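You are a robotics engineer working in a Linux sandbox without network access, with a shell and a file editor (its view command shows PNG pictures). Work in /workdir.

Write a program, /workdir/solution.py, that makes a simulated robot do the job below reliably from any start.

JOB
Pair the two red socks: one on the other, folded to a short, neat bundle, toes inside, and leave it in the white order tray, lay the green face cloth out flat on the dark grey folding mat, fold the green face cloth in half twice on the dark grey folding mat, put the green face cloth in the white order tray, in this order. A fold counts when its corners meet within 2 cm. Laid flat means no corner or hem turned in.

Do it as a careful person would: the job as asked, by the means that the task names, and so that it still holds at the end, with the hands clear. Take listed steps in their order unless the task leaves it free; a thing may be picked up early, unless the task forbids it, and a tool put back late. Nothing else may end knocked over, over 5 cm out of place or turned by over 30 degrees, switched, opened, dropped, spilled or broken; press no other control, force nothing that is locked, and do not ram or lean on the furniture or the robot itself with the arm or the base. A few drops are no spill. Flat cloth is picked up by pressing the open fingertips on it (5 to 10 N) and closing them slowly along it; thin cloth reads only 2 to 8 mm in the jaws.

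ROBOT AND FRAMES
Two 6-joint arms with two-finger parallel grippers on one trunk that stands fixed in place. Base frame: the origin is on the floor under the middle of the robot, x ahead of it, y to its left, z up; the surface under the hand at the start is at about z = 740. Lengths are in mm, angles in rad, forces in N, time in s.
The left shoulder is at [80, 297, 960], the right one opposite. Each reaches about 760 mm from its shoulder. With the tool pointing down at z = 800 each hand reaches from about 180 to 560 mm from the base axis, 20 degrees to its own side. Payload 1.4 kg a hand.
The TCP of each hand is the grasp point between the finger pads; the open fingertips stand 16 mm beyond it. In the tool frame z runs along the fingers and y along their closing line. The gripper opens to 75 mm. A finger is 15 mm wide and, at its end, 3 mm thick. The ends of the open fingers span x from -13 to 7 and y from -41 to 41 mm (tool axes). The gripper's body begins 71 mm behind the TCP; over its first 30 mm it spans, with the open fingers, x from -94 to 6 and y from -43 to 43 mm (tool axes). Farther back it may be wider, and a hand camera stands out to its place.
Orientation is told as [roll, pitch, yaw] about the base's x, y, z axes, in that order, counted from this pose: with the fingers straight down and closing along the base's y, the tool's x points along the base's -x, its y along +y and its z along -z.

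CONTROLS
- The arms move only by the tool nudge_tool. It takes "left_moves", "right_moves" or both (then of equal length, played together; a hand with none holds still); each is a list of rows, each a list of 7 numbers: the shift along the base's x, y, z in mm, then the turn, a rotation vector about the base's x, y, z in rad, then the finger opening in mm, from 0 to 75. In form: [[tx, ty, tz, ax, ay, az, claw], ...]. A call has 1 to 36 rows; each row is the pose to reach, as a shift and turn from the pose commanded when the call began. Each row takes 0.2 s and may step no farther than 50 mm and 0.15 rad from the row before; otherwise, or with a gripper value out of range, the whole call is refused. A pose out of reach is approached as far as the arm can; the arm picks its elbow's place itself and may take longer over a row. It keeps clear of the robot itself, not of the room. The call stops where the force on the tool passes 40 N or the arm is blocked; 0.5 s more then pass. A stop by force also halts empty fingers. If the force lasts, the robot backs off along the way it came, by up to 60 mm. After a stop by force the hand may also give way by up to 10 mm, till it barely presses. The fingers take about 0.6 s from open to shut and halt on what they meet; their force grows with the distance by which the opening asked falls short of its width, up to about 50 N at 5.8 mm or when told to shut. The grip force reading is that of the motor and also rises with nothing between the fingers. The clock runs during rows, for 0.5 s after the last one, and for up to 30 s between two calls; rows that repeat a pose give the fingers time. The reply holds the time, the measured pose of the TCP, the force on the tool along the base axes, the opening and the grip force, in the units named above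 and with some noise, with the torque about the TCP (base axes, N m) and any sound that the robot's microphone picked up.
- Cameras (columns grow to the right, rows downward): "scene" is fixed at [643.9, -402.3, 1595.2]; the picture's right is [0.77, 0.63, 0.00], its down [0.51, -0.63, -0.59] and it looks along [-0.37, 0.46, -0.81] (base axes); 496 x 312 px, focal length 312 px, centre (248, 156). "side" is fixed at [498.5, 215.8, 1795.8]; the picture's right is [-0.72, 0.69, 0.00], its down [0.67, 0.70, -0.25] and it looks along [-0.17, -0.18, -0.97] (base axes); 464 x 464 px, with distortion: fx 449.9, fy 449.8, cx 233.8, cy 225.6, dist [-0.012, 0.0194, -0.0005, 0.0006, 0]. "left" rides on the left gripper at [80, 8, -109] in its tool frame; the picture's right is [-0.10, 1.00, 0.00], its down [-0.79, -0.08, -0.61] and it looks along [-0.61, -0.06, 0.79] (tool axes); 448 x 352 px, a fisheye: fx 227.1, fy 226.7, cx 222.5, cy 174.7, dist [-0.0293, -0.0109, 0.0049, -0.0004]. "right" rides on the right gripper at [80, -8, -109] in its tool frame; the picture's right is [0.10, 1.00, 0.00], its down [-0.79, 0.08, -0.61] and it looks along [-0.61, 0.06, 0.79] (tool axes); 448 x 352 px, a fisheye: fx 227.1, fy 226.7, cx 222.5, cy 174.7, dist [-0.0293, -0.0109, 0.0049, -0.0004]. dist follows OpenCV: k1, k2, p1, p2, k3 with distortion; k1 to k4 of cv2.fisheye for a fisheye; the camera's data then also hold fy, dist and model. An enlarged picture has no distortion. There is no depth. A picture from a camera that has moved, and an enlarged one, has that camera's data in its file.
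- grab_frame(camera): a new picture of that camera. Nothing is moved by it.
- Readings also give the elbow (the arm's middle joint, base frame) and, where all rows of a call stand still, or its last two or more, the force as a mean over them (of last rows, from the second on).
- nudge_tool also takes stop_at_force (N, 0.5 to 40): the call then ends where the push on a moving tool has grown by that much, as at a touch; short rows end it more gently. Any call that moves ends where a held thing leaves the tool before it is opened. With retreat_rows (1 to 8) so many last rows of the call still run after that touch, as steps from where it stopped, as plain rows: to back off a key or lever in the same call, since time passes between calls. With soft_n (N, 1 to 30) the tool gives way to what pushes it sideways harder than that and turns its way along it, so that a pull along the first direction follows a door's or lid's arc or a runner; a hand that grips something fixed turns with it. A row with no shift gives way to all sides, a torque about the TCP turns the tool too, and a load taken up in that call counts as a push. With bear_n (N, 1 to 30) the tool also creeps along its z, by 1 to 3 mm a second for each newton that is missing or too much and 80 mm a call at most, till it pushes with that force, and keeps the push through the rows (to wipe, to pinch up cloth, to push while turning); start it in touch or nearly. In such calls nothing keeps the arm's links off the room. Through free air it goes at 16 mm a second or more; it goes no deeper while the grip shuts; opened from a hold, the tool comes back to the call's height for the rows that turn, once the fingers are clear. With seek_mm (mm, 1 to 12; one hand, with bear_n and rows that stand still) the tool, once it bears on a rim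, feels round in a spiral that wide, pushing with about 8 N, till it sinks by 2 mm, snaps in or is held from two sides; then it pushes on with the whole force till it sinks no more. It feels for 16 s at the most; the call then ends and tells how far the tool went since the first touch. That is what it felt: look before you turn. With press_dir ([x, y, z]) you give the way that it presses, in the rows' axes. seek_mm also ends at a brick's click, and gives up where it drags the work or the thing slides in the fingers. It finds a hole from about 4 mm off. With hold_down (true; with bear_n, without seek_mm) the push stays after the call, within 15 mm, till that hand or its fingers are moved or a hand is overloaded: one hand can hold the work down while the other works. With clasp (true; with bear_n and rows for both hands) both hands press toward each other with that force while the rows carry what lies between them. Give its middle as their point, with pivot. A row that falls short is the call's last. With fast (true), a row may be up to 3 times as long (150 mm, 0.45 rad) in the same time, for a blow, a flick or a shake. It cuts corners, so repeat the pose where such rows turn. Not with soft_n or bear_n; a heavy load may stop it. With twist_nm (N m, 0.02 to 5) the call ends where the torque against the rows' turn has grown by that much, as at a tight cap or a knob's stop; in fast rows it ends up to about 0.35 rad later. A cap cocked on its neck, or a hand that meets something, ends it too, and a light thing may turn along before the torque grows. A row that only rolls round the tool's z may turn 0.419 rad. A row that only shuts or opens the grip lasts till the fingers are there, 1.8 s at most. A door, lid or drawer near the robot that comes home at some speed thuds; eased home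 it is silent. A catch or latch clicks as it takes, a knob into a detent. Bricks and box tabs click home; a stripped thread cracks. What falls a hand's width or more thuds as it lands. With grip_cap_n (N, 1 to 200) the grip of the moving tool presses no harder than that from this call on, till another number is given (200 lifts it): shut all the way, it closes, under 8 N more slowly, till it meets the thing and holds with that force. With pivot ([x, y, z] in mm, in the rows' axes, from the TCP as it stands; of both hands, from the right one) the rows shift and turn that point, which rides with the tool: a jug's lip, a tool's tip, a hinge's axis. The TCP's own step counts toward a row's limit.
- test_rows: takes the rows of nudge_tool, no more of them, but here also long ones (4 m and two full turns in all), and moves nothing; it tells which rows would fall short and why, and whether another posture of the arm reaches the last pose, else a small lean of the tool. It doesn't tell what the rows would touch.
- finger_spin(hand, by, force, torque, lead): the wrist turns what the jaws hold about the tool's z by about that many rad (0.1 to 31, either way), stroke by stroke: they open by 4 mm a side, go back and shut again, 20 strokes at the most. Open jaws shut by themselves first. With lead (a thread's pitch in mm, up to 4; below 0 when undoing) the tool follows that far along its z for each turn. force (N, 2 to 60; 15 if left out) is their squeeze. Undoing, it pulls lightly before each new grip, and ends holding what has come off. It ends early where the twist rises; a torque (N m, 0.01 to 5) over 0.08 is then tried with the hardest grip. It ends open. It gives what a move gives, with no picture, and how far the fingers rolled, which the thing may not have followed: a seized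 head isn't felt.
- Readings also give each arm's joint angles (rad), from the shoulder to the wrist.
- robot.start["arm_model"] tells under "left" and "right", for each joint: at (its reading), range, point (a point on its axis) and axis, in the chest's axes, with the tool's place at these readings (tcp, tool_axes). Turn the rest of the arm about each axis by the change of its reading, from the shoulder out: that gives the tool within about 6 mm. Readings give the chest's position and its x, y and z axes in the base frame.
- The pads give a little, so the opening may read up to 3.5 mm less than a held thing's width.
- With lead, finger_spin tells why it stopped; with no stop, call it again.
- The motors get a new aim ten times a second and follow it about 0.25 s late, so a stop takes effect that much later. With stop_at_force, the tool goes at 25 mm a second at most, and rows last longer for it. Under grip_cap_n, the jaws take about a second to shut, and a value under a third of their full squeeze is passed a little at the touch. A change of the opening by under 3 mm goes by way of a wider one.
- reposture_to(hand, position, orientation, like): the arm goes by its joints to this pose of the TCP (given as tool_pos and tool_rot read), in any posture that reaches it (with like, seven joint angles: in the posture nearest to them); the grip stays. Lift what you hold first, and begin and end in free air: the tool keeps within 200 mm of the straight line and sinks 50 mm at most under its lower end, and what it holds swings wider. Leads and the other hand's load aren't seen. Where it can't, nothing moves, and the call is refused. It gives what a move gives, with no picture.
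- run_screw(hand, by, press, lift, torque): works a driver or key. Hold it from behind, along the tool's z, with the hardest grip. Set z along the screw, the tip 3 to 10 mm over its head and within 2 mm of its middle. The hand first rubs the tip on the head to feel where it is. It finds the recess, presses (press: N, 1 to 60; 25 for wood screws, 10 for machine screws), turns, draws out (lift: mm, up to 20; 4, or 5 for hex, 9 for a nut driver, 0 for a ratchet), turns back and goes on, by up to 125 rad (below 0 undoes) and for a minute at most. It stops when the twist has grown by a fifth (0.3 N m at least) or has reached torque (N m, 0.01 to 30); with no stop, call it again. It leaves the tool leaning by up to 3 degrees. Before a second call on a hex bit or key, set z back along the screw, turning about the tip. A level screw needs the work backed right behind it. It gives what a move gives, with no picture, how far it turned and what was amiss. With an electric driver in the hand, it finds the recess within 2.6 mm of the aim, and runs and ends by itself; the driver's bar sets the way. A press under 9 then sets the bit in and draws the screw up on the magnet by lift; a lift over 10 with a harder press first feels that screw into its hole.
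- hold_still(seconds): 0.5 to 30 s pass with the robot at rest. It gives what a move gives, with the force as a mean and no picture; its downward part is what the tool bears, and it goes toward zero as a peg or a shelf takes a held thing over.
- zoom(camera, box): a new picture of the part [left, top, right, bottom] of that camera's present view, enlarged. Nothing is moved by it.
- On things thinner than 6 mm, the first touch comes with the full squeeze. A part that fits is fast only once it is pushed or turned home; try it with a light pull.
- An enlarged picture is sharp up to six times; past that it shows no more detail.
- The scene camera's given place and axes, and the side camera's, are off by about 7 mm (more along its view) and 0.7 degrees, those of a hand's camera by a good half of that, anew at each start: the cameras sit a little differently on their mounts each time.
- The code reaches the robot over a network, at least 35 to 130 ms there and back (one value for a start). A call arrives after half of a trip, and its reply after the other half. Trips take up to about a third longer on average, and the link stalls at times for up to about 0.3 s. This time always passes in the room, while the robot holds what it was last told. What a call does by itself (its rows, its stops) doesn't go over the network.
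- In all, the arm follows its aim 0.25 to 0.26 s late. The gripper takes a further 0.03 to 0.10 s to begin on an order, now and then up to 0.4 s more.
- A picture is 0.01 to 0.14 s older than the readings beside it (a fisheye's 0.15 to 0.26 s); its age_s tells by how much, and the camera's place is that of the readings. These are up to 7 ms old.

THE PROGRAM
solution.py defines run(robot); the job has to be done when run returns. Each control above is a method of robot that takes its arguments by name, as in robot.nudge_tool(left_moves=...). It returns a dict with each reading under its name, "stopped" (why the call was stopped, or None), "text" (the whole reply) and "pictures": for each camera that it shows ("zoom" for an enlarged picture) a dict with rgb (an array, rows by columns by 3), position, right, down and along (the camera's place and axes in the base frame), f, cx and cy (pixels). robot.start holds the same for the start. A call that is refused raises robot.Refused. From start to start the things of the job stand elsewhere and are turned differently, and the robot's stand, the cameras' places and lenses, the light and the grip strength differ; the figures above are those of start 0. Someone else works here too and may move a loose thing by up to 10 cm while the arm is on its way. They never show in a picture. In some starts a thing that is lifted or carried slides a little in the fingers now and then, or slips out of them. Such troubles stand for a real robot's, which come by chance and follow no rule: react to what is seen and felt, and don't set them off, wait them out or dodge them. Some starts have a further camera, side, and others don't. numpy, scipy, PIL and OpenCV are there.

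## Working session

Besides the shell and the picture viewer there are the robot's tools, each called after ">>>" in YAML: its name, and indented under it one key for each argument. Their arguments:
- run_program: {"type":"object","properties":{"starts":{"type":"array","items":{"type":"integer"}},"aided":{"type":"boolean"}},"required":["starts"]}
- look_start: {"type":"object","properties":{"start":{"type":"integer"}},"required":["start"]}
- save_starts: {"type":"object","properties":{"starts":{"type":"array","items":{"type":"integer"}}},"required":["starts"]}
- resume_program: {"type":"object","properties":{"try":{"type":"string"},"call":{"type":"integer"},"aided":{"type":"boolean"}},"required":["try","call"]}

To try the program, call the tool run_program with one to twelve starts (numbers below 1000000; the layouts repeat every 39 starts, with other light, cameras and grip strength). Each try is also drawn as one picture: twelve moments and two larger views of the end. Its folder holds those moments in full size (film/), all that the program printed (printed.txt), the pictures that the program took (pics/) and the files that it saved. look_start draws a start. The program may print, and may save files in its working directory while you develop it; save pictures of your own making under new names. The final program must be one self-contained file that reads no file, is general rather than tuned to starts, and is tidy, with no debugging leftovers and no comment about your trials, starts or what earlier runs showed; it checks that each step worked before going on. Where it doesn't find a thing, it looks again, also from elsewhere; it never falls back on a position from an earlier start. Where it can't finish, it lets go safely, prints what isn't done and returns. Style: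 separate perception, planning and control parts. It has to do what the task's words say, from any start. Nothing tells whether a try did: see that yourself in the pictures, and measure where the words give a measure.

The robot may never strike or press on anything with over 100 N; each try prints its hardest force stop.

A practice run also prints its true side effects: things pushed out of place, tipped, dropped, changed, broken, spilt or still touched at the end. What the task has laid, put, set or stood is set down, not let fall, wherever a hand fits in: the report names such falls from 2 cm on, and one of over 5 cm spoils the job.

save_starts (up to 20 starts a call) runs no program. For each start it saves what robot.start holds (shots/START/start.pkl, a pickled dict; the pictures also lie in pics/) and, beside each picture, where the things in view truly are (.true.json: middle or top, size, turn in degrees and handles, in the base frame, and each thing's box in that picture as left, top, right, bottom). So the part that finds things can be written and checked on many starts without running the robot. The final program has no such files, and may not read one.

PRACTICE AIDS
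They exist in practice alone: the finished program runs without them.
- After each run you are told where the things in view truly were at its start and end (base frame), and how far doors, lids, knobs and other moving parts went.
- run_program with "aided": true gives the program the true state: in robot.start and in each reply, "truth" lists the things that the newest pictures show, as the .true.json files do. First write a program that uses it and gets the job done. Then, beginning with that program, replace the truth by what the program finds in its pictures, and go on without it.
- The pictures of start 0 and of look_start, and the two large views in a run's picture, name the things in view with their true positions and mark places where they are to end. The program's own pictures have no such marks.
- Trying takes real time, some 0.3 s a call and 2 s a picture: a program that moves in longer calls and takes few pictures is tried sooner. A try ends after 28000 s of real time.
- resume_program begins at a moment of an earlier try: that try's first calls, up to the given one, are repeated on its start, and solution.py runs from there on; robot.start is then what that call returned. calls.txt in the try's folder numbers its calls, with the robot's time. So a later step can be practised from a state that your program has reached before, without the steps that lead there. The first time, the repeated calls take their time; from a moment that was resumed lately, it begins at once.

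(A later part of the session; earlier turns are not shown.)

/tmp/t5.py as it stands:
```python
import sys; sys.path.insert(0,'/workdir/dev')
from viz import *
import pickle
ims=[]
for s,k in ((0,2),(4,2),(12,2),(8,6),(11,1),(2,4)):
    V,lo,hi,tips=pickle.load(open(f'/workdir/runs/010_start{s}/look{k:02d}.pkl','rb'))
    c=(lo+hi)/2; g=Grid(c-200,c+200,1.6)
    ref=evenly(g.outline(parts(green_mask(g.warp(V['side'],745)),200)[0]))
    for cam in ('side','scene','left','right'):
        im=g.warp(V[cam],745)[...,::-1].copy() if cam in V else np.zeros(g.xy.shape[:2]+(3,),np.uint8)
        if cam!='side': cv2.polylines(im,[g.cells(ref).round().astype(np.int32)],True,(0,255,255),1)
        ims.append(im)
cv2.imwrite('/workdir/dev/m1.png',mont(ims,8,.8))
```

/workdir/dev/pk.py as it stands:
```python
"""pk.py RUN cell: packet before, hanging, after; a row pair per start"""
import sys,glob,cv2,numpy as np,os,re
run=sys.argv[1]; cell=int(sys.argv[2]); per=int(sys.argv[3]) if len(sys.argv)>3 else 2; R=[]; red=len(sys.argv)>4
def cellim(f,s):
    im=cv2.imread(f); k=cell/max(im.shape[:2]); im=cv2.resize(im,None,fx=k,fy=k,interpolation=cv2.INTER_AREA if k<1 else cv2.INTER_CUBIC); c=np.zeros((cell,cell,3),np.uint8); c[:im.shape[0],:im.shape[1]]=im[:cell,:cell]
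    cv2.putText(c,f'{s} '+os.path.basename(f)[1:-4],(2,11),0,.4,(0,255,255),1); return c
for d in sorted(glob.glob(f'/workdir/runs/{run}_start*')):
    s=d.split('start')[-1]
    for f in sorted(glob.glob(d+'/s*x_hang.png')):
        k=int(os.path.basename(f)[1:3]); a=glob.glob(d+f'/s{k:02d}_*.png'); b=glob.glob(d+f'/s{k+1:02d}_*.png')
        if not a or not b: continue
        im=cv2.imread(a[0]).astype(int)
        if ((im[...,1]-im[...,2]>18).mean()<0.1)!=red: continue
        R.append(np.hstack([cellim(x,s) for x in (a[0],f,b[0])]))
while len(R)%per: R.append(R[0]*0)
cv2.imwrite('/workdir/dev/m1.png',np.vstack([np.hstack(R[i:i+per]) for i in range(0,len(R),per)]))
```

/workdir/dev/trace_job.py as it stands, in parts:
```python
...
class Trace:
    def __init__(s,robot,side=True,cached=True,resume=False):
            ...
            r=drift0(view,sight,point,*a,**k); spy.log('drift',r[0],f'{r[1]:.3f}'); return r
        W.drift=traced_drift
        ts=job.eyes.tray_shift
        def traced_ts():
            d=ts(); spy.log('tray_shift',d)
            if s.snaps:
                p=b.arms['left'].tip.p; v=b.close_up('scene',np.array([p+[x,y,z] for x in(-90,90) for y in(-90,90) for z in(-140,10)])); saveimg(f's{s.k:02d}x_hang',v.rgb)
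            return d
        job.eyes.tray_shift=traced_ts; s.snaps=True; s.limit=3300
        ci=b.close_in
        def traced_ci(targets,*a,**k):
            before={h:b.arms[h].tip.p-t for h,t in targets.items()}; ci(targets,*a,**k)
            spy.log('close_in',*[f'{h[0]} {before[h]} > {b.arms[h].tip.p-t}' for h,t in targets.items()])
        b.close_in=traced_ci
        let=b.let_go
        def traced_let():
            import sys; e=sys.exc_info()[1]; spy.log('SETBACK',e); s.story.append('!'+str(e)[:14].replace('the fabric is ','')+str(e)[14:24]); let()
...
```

>>> run_program:
  starts: [234,235,236,241,243,246,249,254,256,258,263,266]

```text
start 234: the program ran to its end; ended at 376 s after 248 calls; force stops 0; side effects: none; picture: runs/036_start234/film.png
truly, at the start (base frame, mm): white order tray top [390.0, 399.0, 745.0], turned 97.0 degrees; red sock middle [287.0, 130.0, 746.0]; red sock middle [437.0, 110.0, 746.0]; green face cloth middle [373.0, -164.0, 760.0]; dark grey folding mat top [350.0, 130.0, 742.0], turned 90.0 degrees; white order tray middle [390.0, 399.0, 761.0], turned -83.0 degrees; brown folding box lid flap middle [330.0, -357.0, 741.0], turned to 0.0 degrees (shut 90.0, open 0.0)
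truly, at the end (base frame, mm): white order tray top [390.0, 399.0, 745.0], turned 97.0 degrees; red sock middle [472.0, 420.0, 760.0]; red sock middle [474.0, 416.0, 760.0]; green face cloth middle [329.0, 392.0, 759.0]; dark grey folding mat top [350.0, 130.0, 742.0], turned 90.0 degrees; brown folding box left lid wing middle [228.0, -447.0, 741.0], turned to 0.0 degrees (shut 90.0, open 0.0); brown folding box left back ear middle [217.0, -549.0, 741.0], turned to 0.0 degrees (shut 90.0, open 0.0); brown folding box lid middle [330.0, -450.0, 741.0], turned to 0.0 degrees (shut 90.0, open 0.0); brown folding box back wall middle [330.0, -548.0, 741.0], turned to -0.0 degrees (shut 90.0, open 0.0); white order tray middle [390.0, 399.0, 761.0], turned -83.0 degrees; brown folding box lid flap middle [330.0, -357.0, 741.0], turned to 0.0 degrees (shut 90.0, open 0.0); brown folding box left side middle [217.0, -652.0, 741.0], turned to -0.0 degrees (shut 90.0, open 0.0); brown folding box middle [330.0, -652.0, 741.0], turned 0.0 degrees; brown folding box right lid wing middle [432.0, -447.0, 741.0], turned to 0.0 degrees (shut 90.0, open 0.0); brown folding box right back ear middle [443.0, -549.0, 741.0], turned to 0.0 degrees (shut 90.0, open 0.0); brown folding box right side middle [443.0, -652.0, 741.0], turned to -0.0 degrees (shut 90.0, open 0.0)
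truly, parts that move: brown folding box lid flap turns from 90 (shut) to 0 (open) degrees: 0 at the start, 0 to 0 on the way, 0 at the end; brown folding box left back ear turns from 90 (shut) to 0 (open) degrees: 0 at the start, 0 to 0 on the way, 0 at the end; brown folding box left lid wing turns from 90 (shut) to 0 (open) degrees: 0 at the start, 0 to 0 on the way, 0 at the end; brown folding box back wall turns from 90 (shut) to 0 (open) degrees: -0 at the start, -0 to -0 on the way, -0 at the end; brown folding box lid turns from 90 (shut) to 0 (open) degrees: 0 at the start, 0 to 0 on the way, 0 at the end; brown folding box left side turns from 90 (shut) to 0 (open) degrees: -0 at the start, -0 to -0 on the way, -0 at the end; brown folding box right lid wing turns from 90 (shut) to 0 (open) degrees: 0 at the start, 0 to 0 on the way, 0 at the end; brown folding box right back ear turns from 90 (shut) to 0 (open) degrees: 0 at the start, 0 to 0 on the way, 0 at the end
376s stack toe cuff stow OK drag lay_out lay_out f1 f2 stow FAIL(time)

start 235: the program ran to its end; ended at 390 s after 233 calls; force stops 0; side effects: none; picture: runs/036_start235/film.png
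truly, at the start (base frame, mm): white order tray top [500.0, 215.0, 744.0], turned 90.0 degrees; red sock middle [437.0, -70.0, 746.0]; red sock middle [587.0, -90.0, 746.0]; green face cloth middle [549.0, -364.0, 757.0]; dark grey folding mat top [500.0, -70.0, 742.0], turned 90.0 degrees; white order tray middle [500.0, 215.0, 760.0], turned -90.0 degrees
truly, at the end (base frame, mm): white order tray top [500.0, 215.0, 744.0], turned 90.0 degrees; red sock middle [592.0, 240.0, 758.0]; red sock middle [588.0, 241.0, 758.0]; green face cloth middle [431.0, 223.0, 758.0]; dark grey folding mat top [500.0, -70.0, 742.0], turned 90.0 degrees; brown folding box left lid wing middle [378.0, -647.0, 741.0], turned to 0.0 degrees (shut 90.0, open 0.0); brown folding box lid flap middle [480.0, -557.0, 741.0], turned to 0.0 degrees (shut 90.0, open 0.0); brown folding box lid middle [480.0, -650.0, 741.0], turned to 0.0 degrees (shut 90.0, open 0.0); brown folding box left back ear middle [367.0, -749.0, 741.0], turned to 0.0 degrees (shut 90.0, open 0.0); blue t-shirt middle [554.0, 620.0, 742.0]; brown folding box back wall middle [480.0, -748.0, 741.0], turned to -0.0 degrees (shut 90.0, open 0.0); brown folding box right lid wing middle [582.0, -647.0, 741.0], turned to 0.0 degrees (shut 90.0, open 0.0); white order tray middle [500.0, 215.0, 760.0], turned -90.0 degrees; brown folding box left side middle [367.0, -852.0, 741.0], turned to -0.0 degrees (shut 90.0, open 0.0)
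truly, parts that move: brown folding box left lid wing turns from 90 (shut) to 0 (open) degrees: 0 at the start, 0 to 0 on the way, 0 at the end; brown folding box lid flap turns from 90 (shut) to 0 (open) degrees: 0 at the start, 0 to 0 on the way, 0 at the end; brown folding box lid turns from 90 (shut) to 0 (open) degrees: 0 at the start, 0 to 0 on the way, 0 at the end; brown folding box left back ear turns from 90 (shut) to 0 (open) degrees: 0 at the start, 0 to 0 on the way, 0 at the end; brown folding box back wall turns from 90 (shut) to 0 (open) degrees: -0 at the start, -0 to -0 on the way, -0 at the end; brown folding box right lid wing turns from 90 (shut) to 0 (open) degrees: 0 at the start, 0 to 0 on the way, 0 at the end; brown folding box left side turns from 90 (shut) to 0 (open) degrees: -0 at the start, -0 to -0 on the way, -0 at the end; brown folding box right back ear turns from 90 (shut) to 0 (open) degrees: 0 at the start, 0 to 0 on the way, 0 at the end
390s stack toe cuff stow OK drag lay_out f1 f2 stow OK

start 236: the program ran to its end; ended at 408 s after 253 calls; force stops 0; side effects: none; picture: runs/036_start236/film.png
truly, at the start (base frame, mm): white order tray top [450.0, 265.0, 744.0], turned 90.0 degrees; red sock middle [387.0, -20.0, 746.0]; red sock middle [537.0, -40.0, 746.0]; green face cloth middle [414.0, -303.0, 760.0]; dark grey folding mat top [450.0, -20.0, 742.0], turned 90.0 degrees; white order tray middle [450.0, 265.0, 760.0], turned -90.0 degrees; brown folding box lid flap middle [430.0, -507.0, 741.0], turned to 0.0 degrees (shut 90.0, open 0.0)
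truly, at the end (base frame, mm): white order tray top [450.0, 265.0, 744.0], turned 90.0 degrees; red sock middle [529.0, 259.0, 759.0]; red sock middle [528.0, 258.0, 757.0]; green face cloth middle [384.0, 262.0, 761.0]; dark grey folding mat top [450.0, -20.0, 742.0], turned 90.0 degrees; brown folding box left lid wing middle [328.0, -597.0, 741.0], turned to 0.0 degrees (shut 90.0, open 0.0); brown folding box lid flap middle [430.0, -507.0, 741.0], turned to 0.0 degrees (shut 90.0, open 0.0); brown folding box lid middle [430.0, -600.0, 741.0], turned to 0.0 degrees (shut 90.0, open 0.0); brown folding box left back ear middle [317.0, -699.0, 741.0], turned to 0.0 degrees (shut 90.0, open 0.0); brown folding box back wall middle [430.0, -698.0, 741.0], turned to -0.0 degrees (shut 90.0, open 0.0); brown folding box right lid wing middle [532.0, -597.0, 741.0], turned to 0.0 degrees (shut 90.0, open 0.0); blue t-shirt middle [504.0, 670.0, 742.0]; white order tray middle [450.0, 265.0, 760.0], turned -90.0 degrees; brown folding box left side middle [317.0, -802.0, 741.0], turned to -0.0 degrees (shut 90.0, open 0.0); brown folding box right back ear middle [543.0, -699.0, 741.0], turned to 0.0 degrees (shut 90.0, open 0.0); brown folding box middle [430.0, -802.0, 741.0], turned 0.0 degrees
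truly, parts that move: brown folding box lid flap turns from 90 (shut) to 0 (open) degrees: 0 at the start, 0 to 0 on the way, 0 at the end; brown folding box left lid wing turns from 90 (shut) to 0 (open) degrees: 0 at the start, 0 to 0 on the way, 0 at the end; brown folding box lid turns from 90 (shut) to 0 (open) degrees: 0 at the start, 0 to 0 on the way, 0 at the end; brown folding box left back ear turns from 90 (shut) to 0 (open) degrees: 0 at the start, 0 to 0 on the way, 0 at the end; brown folding box back wall turns from 90 (shut) to 0 (open) degrees: -0 at the start, -0 to -0 on the way, -0 at the end; brown folding box right lid wing turns from 90 (shut) to 0 (open) degrees: 0 at the start, 0 to 0 on the way, 0 at the end; brown folding box left side turns from 90 (shut) to 0 (open) degrees: -0 at the start, -0 to -0 on the way, -0 at the end; brown folding box right back ear turns from 90 (shut) to 0 (open) degrees: 0 at the start, 0 to 0 on the way, 0 at the end
408s stack toe cuff stow OK drag !not in the drag lay_out f1 f2 stow OK

start 241: the program crashed; ended at 23 s after 11 calls; force stops 0; side effects: none; picture: runs/036_start241/film.png
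truly, at the start (base frame, mm): white order tray top [350.0, 365.0, 744.0], turned 90.0 degrees; red sock middle [287.0, 80.0, 746.0]; red sock middle [437.0, 60.0, 746.0]; green face cloth middle [331.0, -201.0, 759.0]; dark grey folding mat top [350.0, 80.0, 742.0], turned 90.0 degrees; white order tray middle [350.0, 365.0, 760.0], turned -90.0 degrees; brown folding box lid flap middle [330.0, -407.0, 741.0], turned to 0.0 degrees (shut 90.0, open 0.0)
truly, at the end (base frame, mm): white order tray top [350.0, 365.0, 744.0], turned 90.0 degrees; red sock middle [287.0, 80.0, 746.0]; red sock middle [437.0, 60.0, 746.0]; green face cloth middle [331.0, -201.0, 759.0]; dark grey folding mat top [350.0, 80.0, 742.0], turned 90.0 degrees; brown folding box left lid wing middle [228.0, -497.0, 741.0], turned to 0.0 degrees (shut 90.0, open 0.0); brown folding box lid middle [330.0, -500.0, 741.0], turned to 0.0 degrees (shut 90.0, open 0.0); brown folding box lid flap middle [330.0, -407.0, 741.0], turned to 0.0 degrees (shut 90.0, open 0.0); brown folding box left back ear middle [217.0, -599.0, 741.0], turned to 0.0 degrees (shut 90.0, open 0.0); brown folding box back wall middle [330.0, -598.0, 741.0], turned to -0.0 degrees (shut 90.0, open 0.0); white order tray middle [350.0, 365.0, 760.0], turned -90.0 degrees; brown folding box right lid wing middle [432.0, -497.0, 741.0], turned to 0.0 degrees (shut 90.0, open 0.0); brown folding box right back ear middle [443.0, -599.0, 741.0], turned to 0.0 degrees (shut 90.0, open 0.0); brown folding box left side middle [217.0, -702.0, 741.0], turned to -0.0 degrees (shut 90.0, open 0.0); brown folding box middle [330.0, -702.0, 741.0], turned 0.0 degrees; brown folding box right side middle [443.0, -702.0, 741.0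], turned to -0.0 degrees (shut 90.0, open 0.0)
truly, parts that move: brown folding box lid flap turns from 90 (shut) to 0 (open) degrees: 0 at the start, 0 to 0 on the way, 0 at the end; brown folding box left lid wing turns from 90 (shut) to 0 (open) degrees: 0 at the start, 0 to 0 on the way, 0 at the end; brown folding box lid turns from 90 (shut) to 0 (open) degrees: 0 at the start, 0 to 0 on the way, 0 at the end; brown folding box left back ear turns from 90 (shut) to 0 (open) degrees: 0 at the start, 0 to 0 on the way, 0 at the end; brown folding box back wall turns from 90 (shut) to 0 (open) degrees: -0 at the start, -0 to -0 on the way, -0 at the end; brown folding box right lid wing turns from 90 (shut) to 0 (open) degrees: 0 at the start, 0 to 0 on the way, 0 at the end; brown folding box left side turns from 90 (shut) to 0 (open) degrees: -0 at the start, -0 to -0 on the way, -0 at the end; brown folding box right back ear turns from 90 (shut) to 0 (open) degrees: 0 at the start, 0 to 0 on the way, 0 at the end
Traceback (most recent call last):
  File "solution.py", line 5, in run
    T=Trace(robot,side=n%2==0); T.prepare()
                                ~~~~~~~~~^^
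  File "/workdir/dev/trace_job.py", line 112, in prepare
    s.job.prepare(); pickle.dump((s.b.calibration,None),open(f,'wb'))
    ~~~~~~~~~~~~~^^
  File "/workdir/dev/work.py", line 1719, in prepare
    self.eyes.calibrate()
    ~~~~~~~~~~~~~~~~~~~^^
  File "/workdir/dev/work.py", line 759, in calibrate
    raise Unfinished("the folding mat was not found")
work.Unfinished: the folding mat was not found

start 243: the program ran to its end; ended at 455 s after 277 calls; force stops 0; side effects: none; picture: runs/036_start243/film.png
truly, at the start (base frame, mm): white order tray top [500.0, 365.0, 744.0], turned 90.0 degrees; red sock middle [437.0, 80.0, 746.0]; red sock middle [587.0, 60.0, 746.0]; green face cloth middle [456.0, -206.0, 759.0]; dark grey folding mat top [500.0, 80.0, 742.0], turned 90.0 degrees; white order tray middle [500.0, 365.0, 760.0], turned -90.0 degrees; brown folding box lid flap middle [480.0, -407.0, 741.0], turned to 0.0 degrees (shut 90.0, open 0.0); brown folding box left lid wing middle [378.0, -497.0, 741.0], turned to 0.0 degrees (shut 90.0, open 0.0)
truly, at the end (base frame, mm): white order tray top [500.0, 365.0, 744.0], turned 90.0 degrees; red sock middle [586.0, 367.0, 758.0]; red sock middle [582.0, 364.0, 757.0]; green face cloth middle [428.0, 356.0, 759.0]; dark grey folding mat top [500.0, 80.0, 742.0], turned 90.0 degrees; brown folding box left lid wing middle [378.0, -497.0, 741.0], turned to 0.0 degrees (shut 90.0, open 0.0); brown folding box left back ear middle [367.0, -599.0, 741.0], turned to 0.0 degrees (shut 90.0, open 0.0); brown folding box lid middle [480.0, -500.0, 741.0], turned to 0.0 degrees (shut 90.0, open 0.0); brown folding box left side middle [367.0, -702.0, 741.0], turned to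 -0.0 degrees (shut 90.0, open 0.0); brown folding box lid flap middle [480.0, -407.0, 741.0], turned to 0.0 degrees (shut 90.0, open 0.0); brown folding box back wall middle [480.0, -598.0, 741.0], turned to -0.0 degrees (shut 90.0, open 0.0); white order tray middle [500.0, 365.0, 760.0], turned -90.0 degrees; brown folding box middle [480.0, -702.0, 741.0], turned 0.0 degrees; brown folding box right lid wing middle [582.0, -497.0, 741.0], turned to 0.0 degrees (shut 90.0, open 0.0); brown folding box left front ear middle [367.0, -804.0, 741.0], turned to -0.0 degrees (shut 90.0, open 0.0); brown folding box right back ear middle [593.0, -599.0, 741.0], turned to 0.0 degrees (shut 90.0, open 0.0)
truly, parts that move: brown folding box lid flap turns from 90 (shut) to 0 (open) degrees: 0 at the start, 0 to 0 on the way, 0 at the end; brown folding box left lid wing turns from 90 (shut) to 0 (open) degrees: 0 at the start, 0 to 0 on the way, 0 at the end; brown folding box left back ear turns from 90 (shut) to 0 (open) degrees: 0 at the start, 0 to 0 on the way, 0 at the end; brown folding box lid turns from 90 (shut) to 0 (open) degrees: 0 at the start, 0 to 0 on the way, 0 at the end; brown folding box left side turns from 90 (shut) to 0 (open) degrees: -0 at the start, -0 to -0 on the way, -0 at the end; brown folding box back wall turns from 90 (shut) to 0 (open) degrees: -0 at the start, -0 to -0 on the way, -0 at the end; brown folding box right lid wing turns from 90 (shut) to 0 (open) degrees: 0 at the start, 0 to 0 on the way, 0 at the end; brown folding box right back ear turns from 90 (shut) to 0 (open) degrees: 0 at the start, 0 to 0 on the way, 0 at the end
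454s stack toe cuff stow OK drag !not in the drag lay_out lay_out f1 f2 stow OK

start 246: the program ran to its end; ended at 375 s after 231 calls; force stops 0; side effects: none; picture: runs/036_start246/film.png
truly, at the start (base frame, mm): white order tray top [500.0, 415.0, 744.0], turned 90.0 degrees; red sock middle [437.0, 130.0, 746.0]; red sock middle [587.0, 110.0, 746.0]; green face cloth middle [494.0, -138.0, 759.0]; dark grey folding mat top [500.0, 130.0, 742.0], turned 90.0 degrees; white order tray middle [500.0, 415.0, 760.0], turned -90.0 degrees; brown folding box lid flap middle [480.0, -357.0, 741.0], turned to 0.0 degrees (shut 90.0, open 0.0)
truly, at the end (base frame, mm): white order tray top [500.0, 415.0, 744.0], turned 90.0 degrees; red sock middle [587.0, 425.0, 757.0]; red sock middle [593.0, 424.0, 757.0]; green face cloth middle [436.0, 404.0, 759.0]; dark grey folding mat top [500.0, 130.0, 742.0], turned 90.0 degrees; brown folding box left back ear middle [367.0, -549.0, 741.0], turned to 0.0 degrees (shut 90.0, open 0.0); brown folding box left lid wing middle [378.0, -447.0, 741.0], turned to 0.0 degrees (shut 90.0, open 0.0); brown folding box left side middle [367.0, -652.0, 741.0], turned to -0.0 degrees (shut 90.0, open 0.0); brown folding box lid middle [480.0, -450.0, 741.0], turned to 0.0 degrees (shut 90.0, open 0.0); brown folding box back wall middle [480.0, -548.0, 741.0], turned to -0.0 degrees (shut 90.0, open 0.0); white order tray middle [500.0, 415.0, 760.0], turned -90.0 degrees; brown folding box lid flap middle [480.0, -357.0, 741.0], turned to 0.0 degrees (shut 90.0, open 0.0); brown folding box middle [480.0, -652.0, 741.0], turned 0.0 degrees; brown folding box left front ear middle [367.0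, -754.0, 741.0], turned to -0.0 degrees (shut 90.0, open 0.0); brown folding box right lid wing middle [582.0, -447.0, 741.0], turned to 0.0 degrees (shut 90.0, open 0.0); brown folding box right back ear middle [593.0, -549.0, 741.0], turned to 0.0 degrees (shut 90.0, open 0.0)
truly, parts that move: brown folding box lid flap turns from 90 (shut) to 0 (open) degrees: 0 at the start, 0 to 0 on the way, 0 at the end; brown folding box left back ear turns from 90 (shut) to 0 (open) degrees: 0 at the start, 0 to 0 on the way, 0 at the end; brown folding box left lid wing turns from 90 (shut) to 0 (open) degrees: 0 at the start, 0 to 0 on the way, 0 at the end; brown folding box left side turns from 90 (shut) to 0 (open) degrees: -0 at the start, -0 to -0 on the way, -0 at the end; brown folding box lid turns from 90 (shut) to 0 (open) degrees: 0 at the start, 0 to 0 on the way, 0 at the end; brown folding box back wall turns from 90 (shut) to 0 (open) degrees: -0 at the start, -0 to -0 on the way, -0 at the end; brown folding box left front ear turns from 90 (shut) to 0 (open) degrees: -0 at the start, -0 to -0 on the way, -0 at the end; brown folding box right lid wing turns from 90 (shut) to 0 (open) degrees: 0 at the start, 0 to 0 on the way, 0 at the end
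375s stack toe cuff stow OK drag lay_out f1 f2 stow OK

start 249: the program ran to its end; ended at 388 s after 257 calls; force stops 0; side effects: none; picture: runs/036_start249/film.png
truly, at the start (base frame, mm): white order tray top [491.0, 373.0, 744.0], turned -82.0 degrees; red sock middle [337.0, 80.0, 746.0]; red sock middle [487.0, 60.0, 746.0]; green face cloth middle [453.0, -206.0, 760.0]; dark grey folding mat top [400.0, 80.0, 742.0], turned 90.0 degrees; brown folding box lid flap middle [380.0, -407.0, 741.0], turned to 0.0 degrees (shut 90.0, open 0.0); white order tray middle [491.0, 373.0, 760.0], turned 98.0 degrees; brown folding box left lid wing middle [278.0, -497.0, 741.0], turned to 0.0 degrees (shut 90.0, open 0.0); brown folding box lid middle [380.0, -500.0, 741.0], turned to 0.0 degrees (shut 90.0, open 0.0)
truly, at the end (base frame, mm): white order tray top [491.0, 373.0, 744.0], turned -82.0 degrees; red sock middle [583.0, 399.0, 757.0]; red sock middle [586.0, 400.0, 758.0]; green face cloth middle [424.0, 367.0, 759.0]; dark grey folding mat top [400.0, 80.0, 742.0], turned 90.0 degrees; brown folding box left lid wing middle [278.0, -497.0, 741.0], turned to 0.0 degrees (shut 90.0, open 0.0); brown folding box left back ear middle [267.0, -599.0, 741.0], turned to 0.0 degrees (shut 90.0, open 0.0); brown folding box lid middle [380.0, -500.0, 741.0], turned to 0.0 degrees (shut 90.0, open 0.0); brown folding box lid flap middle [380.0, -407.0, 741.0], turned to 0.0 degrees (shut 90.0, open 0.0); brown folding box back wall middle [380.0, -598.0, 741.0], turned to -0.0 degrees (shut 90.0, open 0.0); brown folding box left side middle [267.0, -702.0, 741.0], turned to -0.0 degrees (shut 90.0, open 0.0); brown folding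 box right lid wing middle [482.0, -497.0, 741.0], turned to 0.0 degrees (shut 90.0, open 0.0); brown folding box middle [380.0, -702.0, 741.0], turned 0.0 degrees; white order tray middle [491.0, 373.0, 760.0], turned 98.0 degrees; brown folding box right back ear middle [493.0, -599.0, 741.0], turned to 0.0 degrees (shut 90.0, open 0.0); brown folding box left front ear middle [267.0, -804.0, 741.0], turned to -0.0 degrees (shut 90.0, open 0.0)
truly, parts that move: brown folding box lid flap turns from 90 (shut) to 0 (open) degrees: 0 at the start, 0 to 0 on the way, 0 at the end; brown folding box left lid wing turns from 90 (shut) to 0 (open) degrees: 0 at the start, 0 to 0 on the way, 0 at the end; brown folding box lid turns from 90 (shut) to 0 (open) degrees: 0 at the start, 0 to 0 on the way, 0 at the end; brown folding box left back ear turns from 90 (shut) to 0 (open) degrees: 0 at the start, 0 to 0 on the way, 0 at the end; brown folding box back wall turns from 90 (shut) to 0 (open) degrees: -0 at the start, -0 to -0 on the way, -0 at the end; brown folding box left side turns from 90 (shut) to 0 (open) degrees: -0 at the start, -0 to -0 on the way, -0 at the end; brown folding box right lid wing turns from 90 (shut) to 0 (open) degrees: 0 at the start, 0 to 0 on the way, 0 at the end; brown folding box right back ear turns from 90 (shut) to 0 (open) degrees: 0 at the start, 0 to 0 on the way, 0 at the end
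388s stack toe cuff stow OK drag lay_out !not in the lay_out f1 f2 stow OK

start 254: the program ran to its end; ended at 214 s after 137 calls; force stops 0; side effects: none; picture: runs/036_start254/film.png
truly, at the start (base frame, mm): white order tray top [402.0, 217.0, 744.0], turned 88.0 degrees; red sock middle [287.0, -70.0, 746.0]; red sock middle [437.0, -90.0, 746.0]; green face cloth middle [319.0, -345.0, 757.0]; dark grey folding mat top [350.0, -70.0, 742.0], turned 90.0 degrees; white order tray middle [402.0, 217.0, 760.0], turned -92.0 degrees; brown folding box lid flap middle [330.0, -557.0, 741.0], turned to 0.0 degrees (shut 90.0, open 0.0)
truly, at the end (base frame, mm): white order tray top [402.0, 217.0, 744.0], turned 88.0 degrees; red sock middle [442.0, -210.0, 753.0]; red sock middle [447.0, -201.0, 752.0]; green face cloth middle [320.0, -346.0, 757.0]; dark grey folding mat top [350.0, -70.0, 742.0], turned 90.0 degrees; brown folding box lid flap middle [330.0, -557.0, 741.0], turned to 0.0 degrees (shut 90.0, open 0.0); brown folding box left lid wing middle [228.0, -647.0, 741.0], turned to 0.0 degrees (shut 90.0, open 0.0); brown folding box lid middle [330.0, -650.0, 741.0], turned to 0.0 degrees (shut 90.0, open 0.0); blue t-shirt middle [404.0, 620.0, 742.0]; brown folding box right lid wing middle [432.0, -647.0, 741.0], turned to 0.0 degrees (shut 90.0, open 0.0); brown folding box left back ear middle [217.0, -749.0, 741.0], turned to 0.0 degrees (shut 90.0, open 0.0); brown folding box back wall middle [330.0, -748.0, 741.0], turned to -0.0 degrees (shut 90.0, open 0.0); brown folding box right back ear middle [443.0, -749.0, 741.0], turned to 0.0 degrees (shut 90.0, open 0.0); white order tray middle [402.0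, 217.0, 760.0], turned -92.0 degrees; brown folding box left side middle [217.0, -852.0, 741.0], turned to -0.0 degrees (shut 90.0, open 0.0); brown folding box middle [330.0, -852.0, 741.0], turned 0.0 degrees
truly, parts that move: brown folding box lid flap turns from 90 (shut) to 0 (open) degrees: 0 at the start, 0 to 0 on the way, 0 at the end; brown folding box left lid wing turns from 90 (shut) to 0 (open) degrees: 0 at the start, 0 to 0 on the way, 0 at the end; brown folding box lid turns from 90 (shut) to 0 (open) degrees: 0 at the start, 0 to 0 on the way, 0 at the end; brown folding box right lid wing turns from 90 (shut) to 0 (open) degrees: 0 at the start, 0 to 0 on the way, 0 at the end; brown folding box left back ear turns from 90 (shut) to 0 (open) degrees: 0 at the start, 0 to 0 on the way, 0 at the end; brown folding box back wall turns from 90 (shut) to 0 (open) degrees: -0 at the start, -0 to -0 on the way, -0 at the end; brown folding box right back ear turns from 90 (shut) to 0 (open) degrees: 0 at the start, 0 to 0 on the way, 0 at the end; brown folding box left side turns from 90 (shut) to 0 (open) degrees: -0 at the start, -0 to -0 on the way, -0 at the end
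214s stack toe cuff cuff !there is no way to reach !there is no way to reach !there is no way to reach !there is no way to reach FAIL(gave up)

start 256: the program ran to its end; ended at 395 s after 255 calls; force stops 0; side effects: none; picture: runs/036_start256/film.png
truly, at the start (base frame, mm): white order tray top [526.0, 402.0, 745.0], turned 92.0 degrees; red sock middle [437.0, 130.0, 746.0]; red sock middle [587.0, 110.0, 746.0]; green face cloth middle [480.0, -156.0, 760.0]; dark grey folding mat top [500.0, 130.0, 742.0], turned 90.0 degrees; white order tray middle [526.0, 402.0, 761.0], turned -88.0 degrees; brown folding box lid flap middle [480.0, -357.0, 741.0], turned to 0.0 degrees (shut 90.0, open 0.0)
truly, at the end (base frame, mm): white order tray top [526.0, 402.0, 745.0], turned 92.0 degrees; red sock middle [631.0, 419.0, 760.0]; red sock middle [628.0, 421.0, 759.0]; green face cloth middle [456.0, 405.0, 760.0]; dark grey folding mat top [500.0, 130.0, 742.0], turned 90.0 degrees; brown folding box left back ear middle [367.0, -549.0, 741.0], turned to 0.0 degrees (shut 90.0, open 0.0); brown folding box left lid wing middle [378.0, -447.0, 741.0], turned to 0.0 degrees (shut 90.0, open 0.0); brown folding box left side middle [367.0, -652.0, 741.0], turned to -0.0 degrees (shut 90.0, open 0.0); brown folding box lid middle [480.0, -450.0, 741.0], turned to 0.0 degrees (shut 90.0, open 0.0); brown folding box back wall middle [480.0, -548.0, 741.0], turned to -0.0 degrees (shut 90.0, open 0.0); brown folding box lid flap middle [480.0, -357.0, 741.0], turned to 0.0 degrees (shut 90.0, open 0.0); brown folding box middle [480.0, -652.0, 741.0], turned 0.0 degrees; white order tray middle [526.0, 402.0, 761.0], turned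 -88.0 degrees; brown folding box left front ear middle [367.0, -754.0, 741.0], turned to -0.0 degrees (shut 90.0, open 0.0); brown folding box right lid wing middle [582.0, -447.0, 741.0], turned to 0.0 degrees (shut 90.0, open 0.0); brown folding box right back ear middle [593.0, -549.0, 741.0], turned to 0.0 degrees (shut 90.0, open 0.0)
truly, parts that move: brown folding box lid flap turns from 90 (shut) to 0 (open) degrees: 0 at the start, 0 to 0 on the way, 0 at the end; brown folding box left back ear turns from 90 (shut) to 0 (open) degrees: 0 at the start, 0 to 0 on the way, 0 at the end; brown folding box left lid wing turns from 90 (shut) to 0 (open) degrees: 0 at the start, 0 to 0 on the way, 0 at the end; brown folding box left side turns from 90 (shut) to 0 (open) degrees: -0 at the start, -0 to -0 on the way, -0 at the end; brown folding box lid turns from 90 (shut) to 0 (open) degrees: 0 at the start, 0 to 0 on the way, 0 at the end; brown folding box back wall turns from 90 (shut) to 0 (open) degrees: -0 at the start, -0 to -0 on the way, -0 at the end; brown folding box left front ear turns from 90 (shut) to 0 (open) degrees: -0 at the start, -0 to -0 on the way, -0 at the end; brown folding box right lid wing turns from 90 (shut) to 0 (open) degrees: 0 at the start, 0 to 0 on the way, 0 at the end
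395s stack toe cuff stow OK drag lay_out lay_out f1 f2 stow OK

start 258: the program ran to its end; ended at 422 s after 259 calls; force stops 0; side effects: none; picture: runs/036_start258/film.png
truly, at the start (base frame, mm): white order tray top [414.0, 241.0, 745.0], turned 86.0 degrees; red sock middle [337.0, -20.0, 746.0]; red sock middle [487.0, -40.0, 746.0]; green face cloth middle [440.0, -298.0, 758.0]; dark grey folding mat top [400.0, -20.0, 742.0], turned 90.0 degrees; white order tray middle [414.0, 241.0, 761.0], turned -94.0 degrees; brown folding box lid flap middle [380.0, -507.0, 741.0], turned to 0.0 degrees (shut 90.0, open 0.0)
truly, at the end (base frame, mm): white order tray top [414.0, 241.0, 745.0], turned 86.0 degrees; red sock middle [476.0, 217.0, 759.0]; red sock middle [484.0, 227.0, 760.0]; green face cloth middle [344.0, 247.0, 761.0]; dark grey folding mat top [400.0, -20.0, 742.0], turned 90.0 degrees; brown folding box left lid wing middle [278.0, -597.0, 741.0], turned to 0.0 degrees (shut 90.0, open 0.0); brown folding box lid flap middle [380.0, -507.0, 741.0], turned to 0.0 degrees (shut 90.0, open 0.0); brown folding box lid middle [380.0, -600.0, 741.0], turned to 0.0 degrees (shut 90.0, open 0.0); brown folding box left back ear middle [267.0, -699.0, 741.0], turned to 0.0 degrees (shut 90.0, open 0.0); brown folding box back wall middle [380.0, -698.0, 741.0], turned to -0.0 degrees (shut 90.0, open 0.0); brown folding box right lid wing middle [482.0, -597.0, 741.0], turned to 0.0 degrees (shut 90.0, open 0.0); blue t-shirt middle [454.0, 670.0, 742.0]; white order tray middle [414.0, 241.0, 761.0], turned -94.0 degrees; brown folding box left side middle [267.0, -802.0, 741.0], turned to -0.0 degrees (shut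 90.0, open 0.0); brown folding box right back ear middle [493.0, -699.0, 741.0], turned to 0.0 degrees (shut 90.0, open 0.0); brown folding box middle [380.0, -802.0, 741.0], turned 0.0 degrees
truly, parts that move: brown folding box lid flap turns from 90 (shut) to 0 (open) degrees: 0 at the start, 0 to 0 on the way, 0 at the end; brown folding box left lid wing turns from 90 (shut) to 0 (open) degrees: 0 at the start, 0 to 0 on the way, 0 at the end; brown folding box lid turns from 90 (shut) to 0 (open) degrees: 0 at the start, 0 to 0 on the way, 0 at the end; brown folding box left back ear turns from 90 (shut) to 0 (open) degrees: 0 at the start, 0 to 0 on the way, 0 at the end; brown folding box back wall turns from 90 (shut) to 0 (open) degrees: -0 at the start, -0 to -0 on the way, -0 at the end; brown folding box right lid wing turns from 90 (shut) to 0 (open) degrees: 0 at the start, 0 to 0 on the way, 0 at the end; brown folding box left side turns from 90 (shut) to 0 (open) degrees: -0 at the start, -0 to -0 on the way, -0 at the end; brown folding box right back ear turns from 90 (shut) to 0 (open) degrees: 0 at the start, 0 to 0 on the way, 0 at the end
422s stack toe cuff stow OK drag lay_out lay_out f1 f2 stow OK

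start 263: the program ran to its end; ended at 497 s after 299 calls; force stops 0; side effects: none; picture: runs/036_start263/film.png
truly, at the start (base frame, mm): white order tray top [500.0, 215.0, 744.0], turned 90.0 degrees; red sock middle [437.0, -70.0, 746.0]; red sock middle [587.0, -90.0, 746.0]; green face cloth middle [489.0, -350.0, 759.0]; dark grey folding mat top [500.0, -70.0, 742.0], turned 90.0 degrees; white order tray middle [500.0, 215.0, 760.0], turned -90.0 degrees; brown folding box lid flap middle [480.0, -557.0, 741.0], turned to 0.0 degrees (shut 90.0, open 0.0)
truly, at the end (base frame, mm): white order tray top [500.0, 215.0, 744.0], turned 90.0 degrees; red sock middle [598.0, 232.0, 761.0]; red sock middle [598.0, 238.0, 761.0]; green face cloth middle [429.0, 220.0, 760.0]; dark grey folding mat top [500.0, -70.0, 742.0], turned 90.0 degrees; brown folding box left lid wing middle [378.0, -647.0, 741.0], turned to 0.0 degrees (shut 90.0, open 0.0); brown folding box lid flap middle [480.0, -557.0, 741.0], turned to 0.0 degrees (shut 90.0, open 0.0); brown folding box lid middle [480.0, -650.0, 741.0], turned to 0.0 degrees (shut 90.0, open 0.0); brown folding box left back ear middle [367.0, -749.0, 741.0], turned to 0.0 degrees (shut 90.0, open 0.0); blue t-shirt middle [554.0, 620.0, 742.0]; brown folding box back wall middle [480.0, -748.0, 741.0], turned to -0.0 degrees (shut 90.0, open 0.0); brown folding box right lid wing middle [582.0, -647.0, 741.0], turned to 0.0 degrees (shut 90.0, open 0.0); white order tray middle [500.0, 215.0, 760.0], turned -90.0 degrees; brown folding box left side middle [367.0, -852.0, 741.0], turned to -0.0 degrees (shut 90.0, open 0.0)
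truly, parts that move: brown folding box lid flap turns from 90 (shut) to 0 (open) degrees: 0 at the start, 0 to 0 on the way, 0 at the end; brown folding box left lid wing turns from 90 (shut) to 0 (open) degrees: 0 at the start, 0 to 0 on the way, 0 at the end; brown folding box lid turns from 90 (shut) to 0 (open) degrees: 0 at the start, 0 to 0 on the way, 0 at the end; brown folding box left back ear turns from 90 (shut) to 0 (open) degrees: 0 at the start, 0 to 0 on the way, 0 at the end; brown folding box back wall turns from 90 (shut) to 0 (open) degrees: -0 at the start, -0 to -0 on the way, -0 at the end; brown folding box right lid wing turns from 90 (shut) to 0 (open) degrees: 0 at the start, 0 to 0 on the way, 0 at the end; brown folding box left side turns from 90 (shut) to 0 (open) degrees: -0 at the start, -0 to -0 on the way, -0 at the end
497s stack toe cuff stow OK drag lay_out lay_out lay_out lay_out f1 f2 stow FAIL(time)

start 266: the program ran to its end; ended at 343 s after 230 calls; force stops 0; side effects: none; picture: runs/036_start266/film.png
truly, at the start (base frame, mm): white order tray top [405.0, 348.0, 745.0], turned 92.0 degrees; red sock middle [287.0, 80.0, 746.0]; red sock middle [437.0, 60.0, 746.0]; green face cloth middle [308.0, -210.0, 758.0]; dark grey folding mat top [350.0, 80.0, 742.0], turned 90.0 degrees; white order tray middle [405.0, 348.0, 761.0], turned -88.0 degrees; brown folding box lid flap middle [330.0, -407.0, 741.0], turned to 0.0 degrees (shut 90.0, open 0.0)
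truly, at the end (base frame, mm): white order tray top [405.0, 348.0, 745.0], turned 92.0 degrees; red sock middle [500.0, 361.0, 759.0]; red sock middle [493.0, 365.0, 758.0]; green face cloth middle [345.0, 350.0, 758.0]; dark grey folding mat top [350.0, 80.0, 742.0], turned 90.0 degrees; brown folding box left lid wing middle [228.0, -497.0, 741.0], turned to 0.0 degrees (shut 90.0, open 0.0); brown folding box lid middle [330.0, -500.0, 741.0], turned to 0.0 degrees (shut 90.0, open 0.0); brown folding box left back ear middle [217.0, -599.0, 741.0], turned to 0.0 degrees (shut 90.0, open 0.0); brown folding box lid flap middle [330.0, -407.0, 741.0], turned to 0.0 degrees (shut 90.0, open 0.0); brown folding box back wall middle [330.0, -598.0, 741.0], turned to -0.0 degrees (shut 90.0, open 0.0); brown folding box right lid wing middle [432.0, -497.0, 741.0], turned to 0.0 degrees (shut 90.0, open 0.0); white order tray middle [405.0, 348.0, 761.0], turned -88.0 degrees; brown folding box left side middle [217.0, -702.0, 741.0], turned to -0.0 degrees (shut 90.0, open 0.0); brown folding box right back ear middle [443.0, -599.0, 741.0], turned to 0.0 degrees (shut 90.0, open 0.0); brown folding box middle [330.0, -702.0, 741.0], turned 0.0 degrees; brown folding box right side middle [443.0, -702.0, 741.0], turned to -0.0 degrees (shut 90.0, open 0.0)
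truly, parts that move: brown folding box lid flap turns from 90 (shut) to 0 (open) degrees: 0 at the start, 0 to 0 on the way, 0 at the end; brown folding box left lid wing turns from 90 (shut) to 0 (open) degrees: 0 at the start, 0 to 0 on the way, 0 at the end; brown folding box lid turns from 90 (shut) to 0 (open) degrees: 0 at the start, 0 to 0 on the way, 0 at the end; brown folding box left back ear turns from 90 (shut) to 0 (open) degrees: 0 at the start, 0 to 0 on the way, 0 at the end; brown folding box back wall turns from 90 (shut) to 0 (open) degrees: -0 at the start, -0 to -0 on the way, -0 at the end; brown folding box right lid wing turns from 90 (shut) to 0 (open) degrees: 0 at the start, 0 to 0 on the way, 0 at the end; brown folding box left side turns from 90 (shut) to 0 (open) degrees: -0 at the start, -0 to -0 on the way, -0 at the end; brown folding box right back ear turns from 90 (shut) to 0 (open) degrees: 0 at the start, 0 to 0 on the way, 0 at the end
343s stack toe cuff stow OK drag lay_out f1 f2 stow OK
```

```bash
cd /workdir; cp -r src dev/src_036; sed -i 's/s.limit=3300/s.limit=4500/' dev/trace_job.py; python3 dev/pk.py 036 270 2
```

```text
(no output)
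```

View /workdir/dev/m1.png

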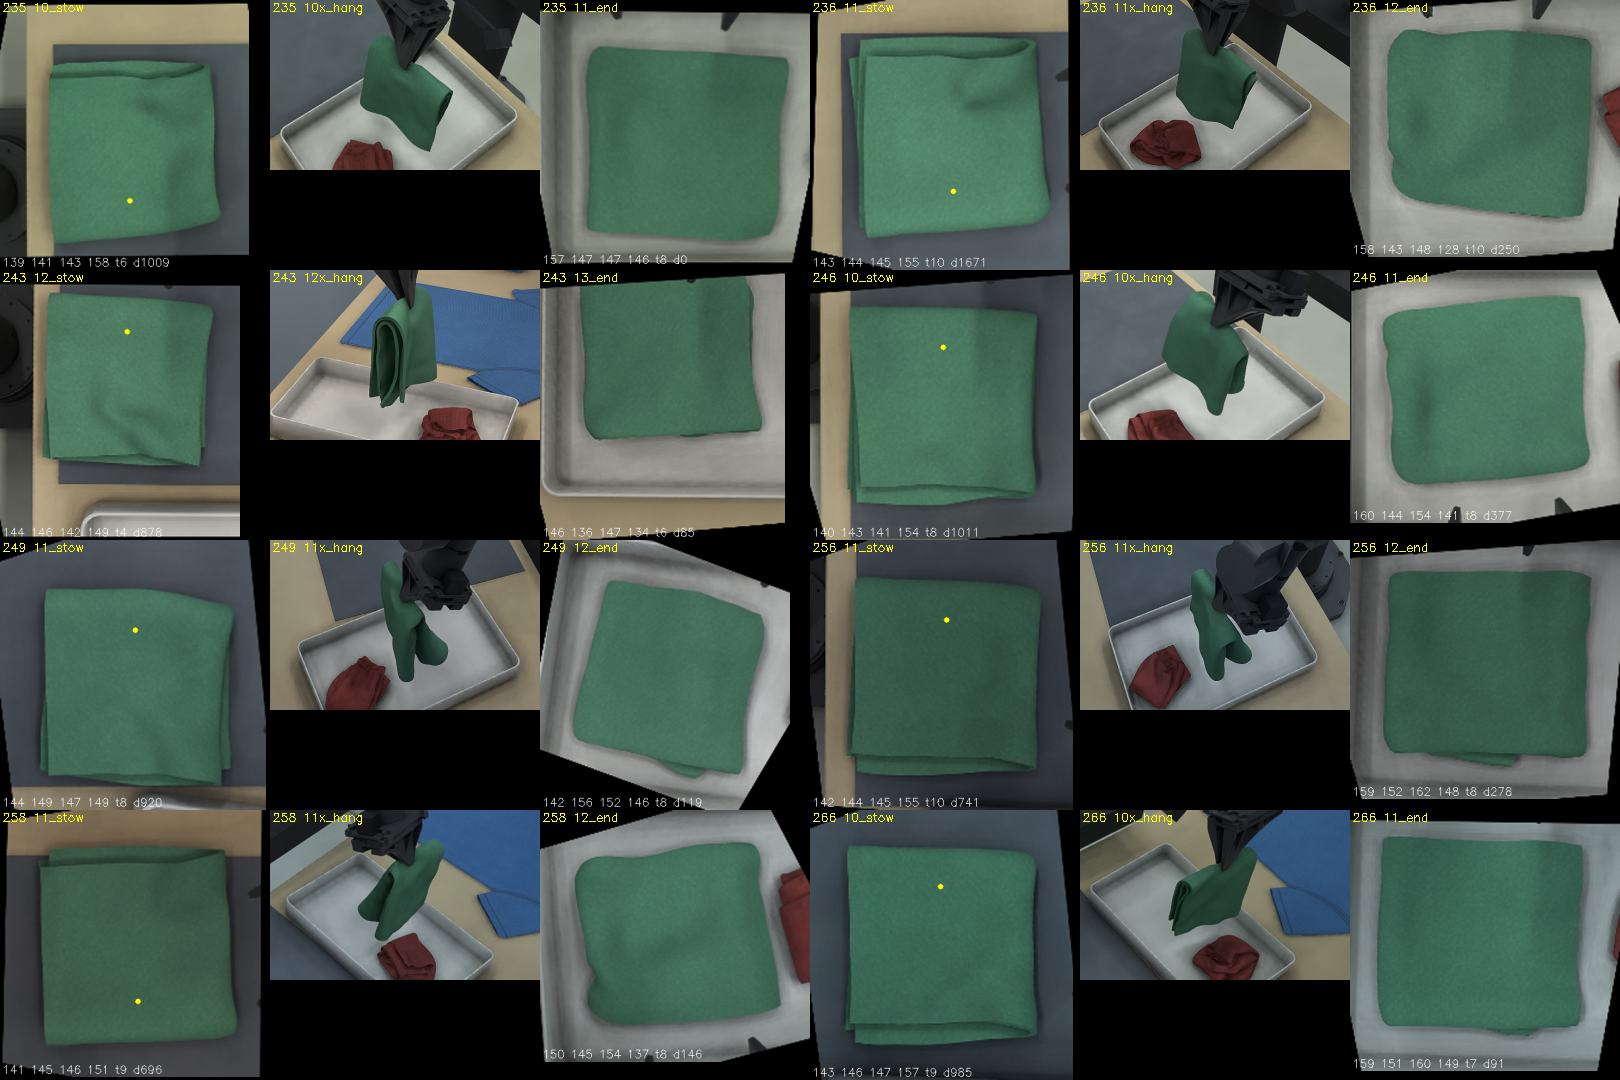

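```bash
cd /workdir; cat > dev/ins.py <<'E'
import sys,glob,cv2,numpy as np
R=[]
for f in sorted(sum((glob.glob(f'/workdir/runs/{r}_start*/i*_tray*.png') for r in sys.argv[1:]),[])):
    im=cv2.imread(f); im=(255*(im/255.)**.75).astype(np.uint8); cv2.putText(im,f.split('/')[-2][:3]+' '+f.split('start')[-1][:-9],(2,12),0,.45,(0,255,255),1); R.append(im)
while len(R)%3: R.append(R[0]*0)
cv2.imwrite('/workdir/dev/m2.png',np.vstack([np.hstack(R[i:i+3]) for i in range(0,len(R),3)]))
E
python3 dev/ins.py 036; python3 dev/f2.py 036 5
```

```text
(no output)
```

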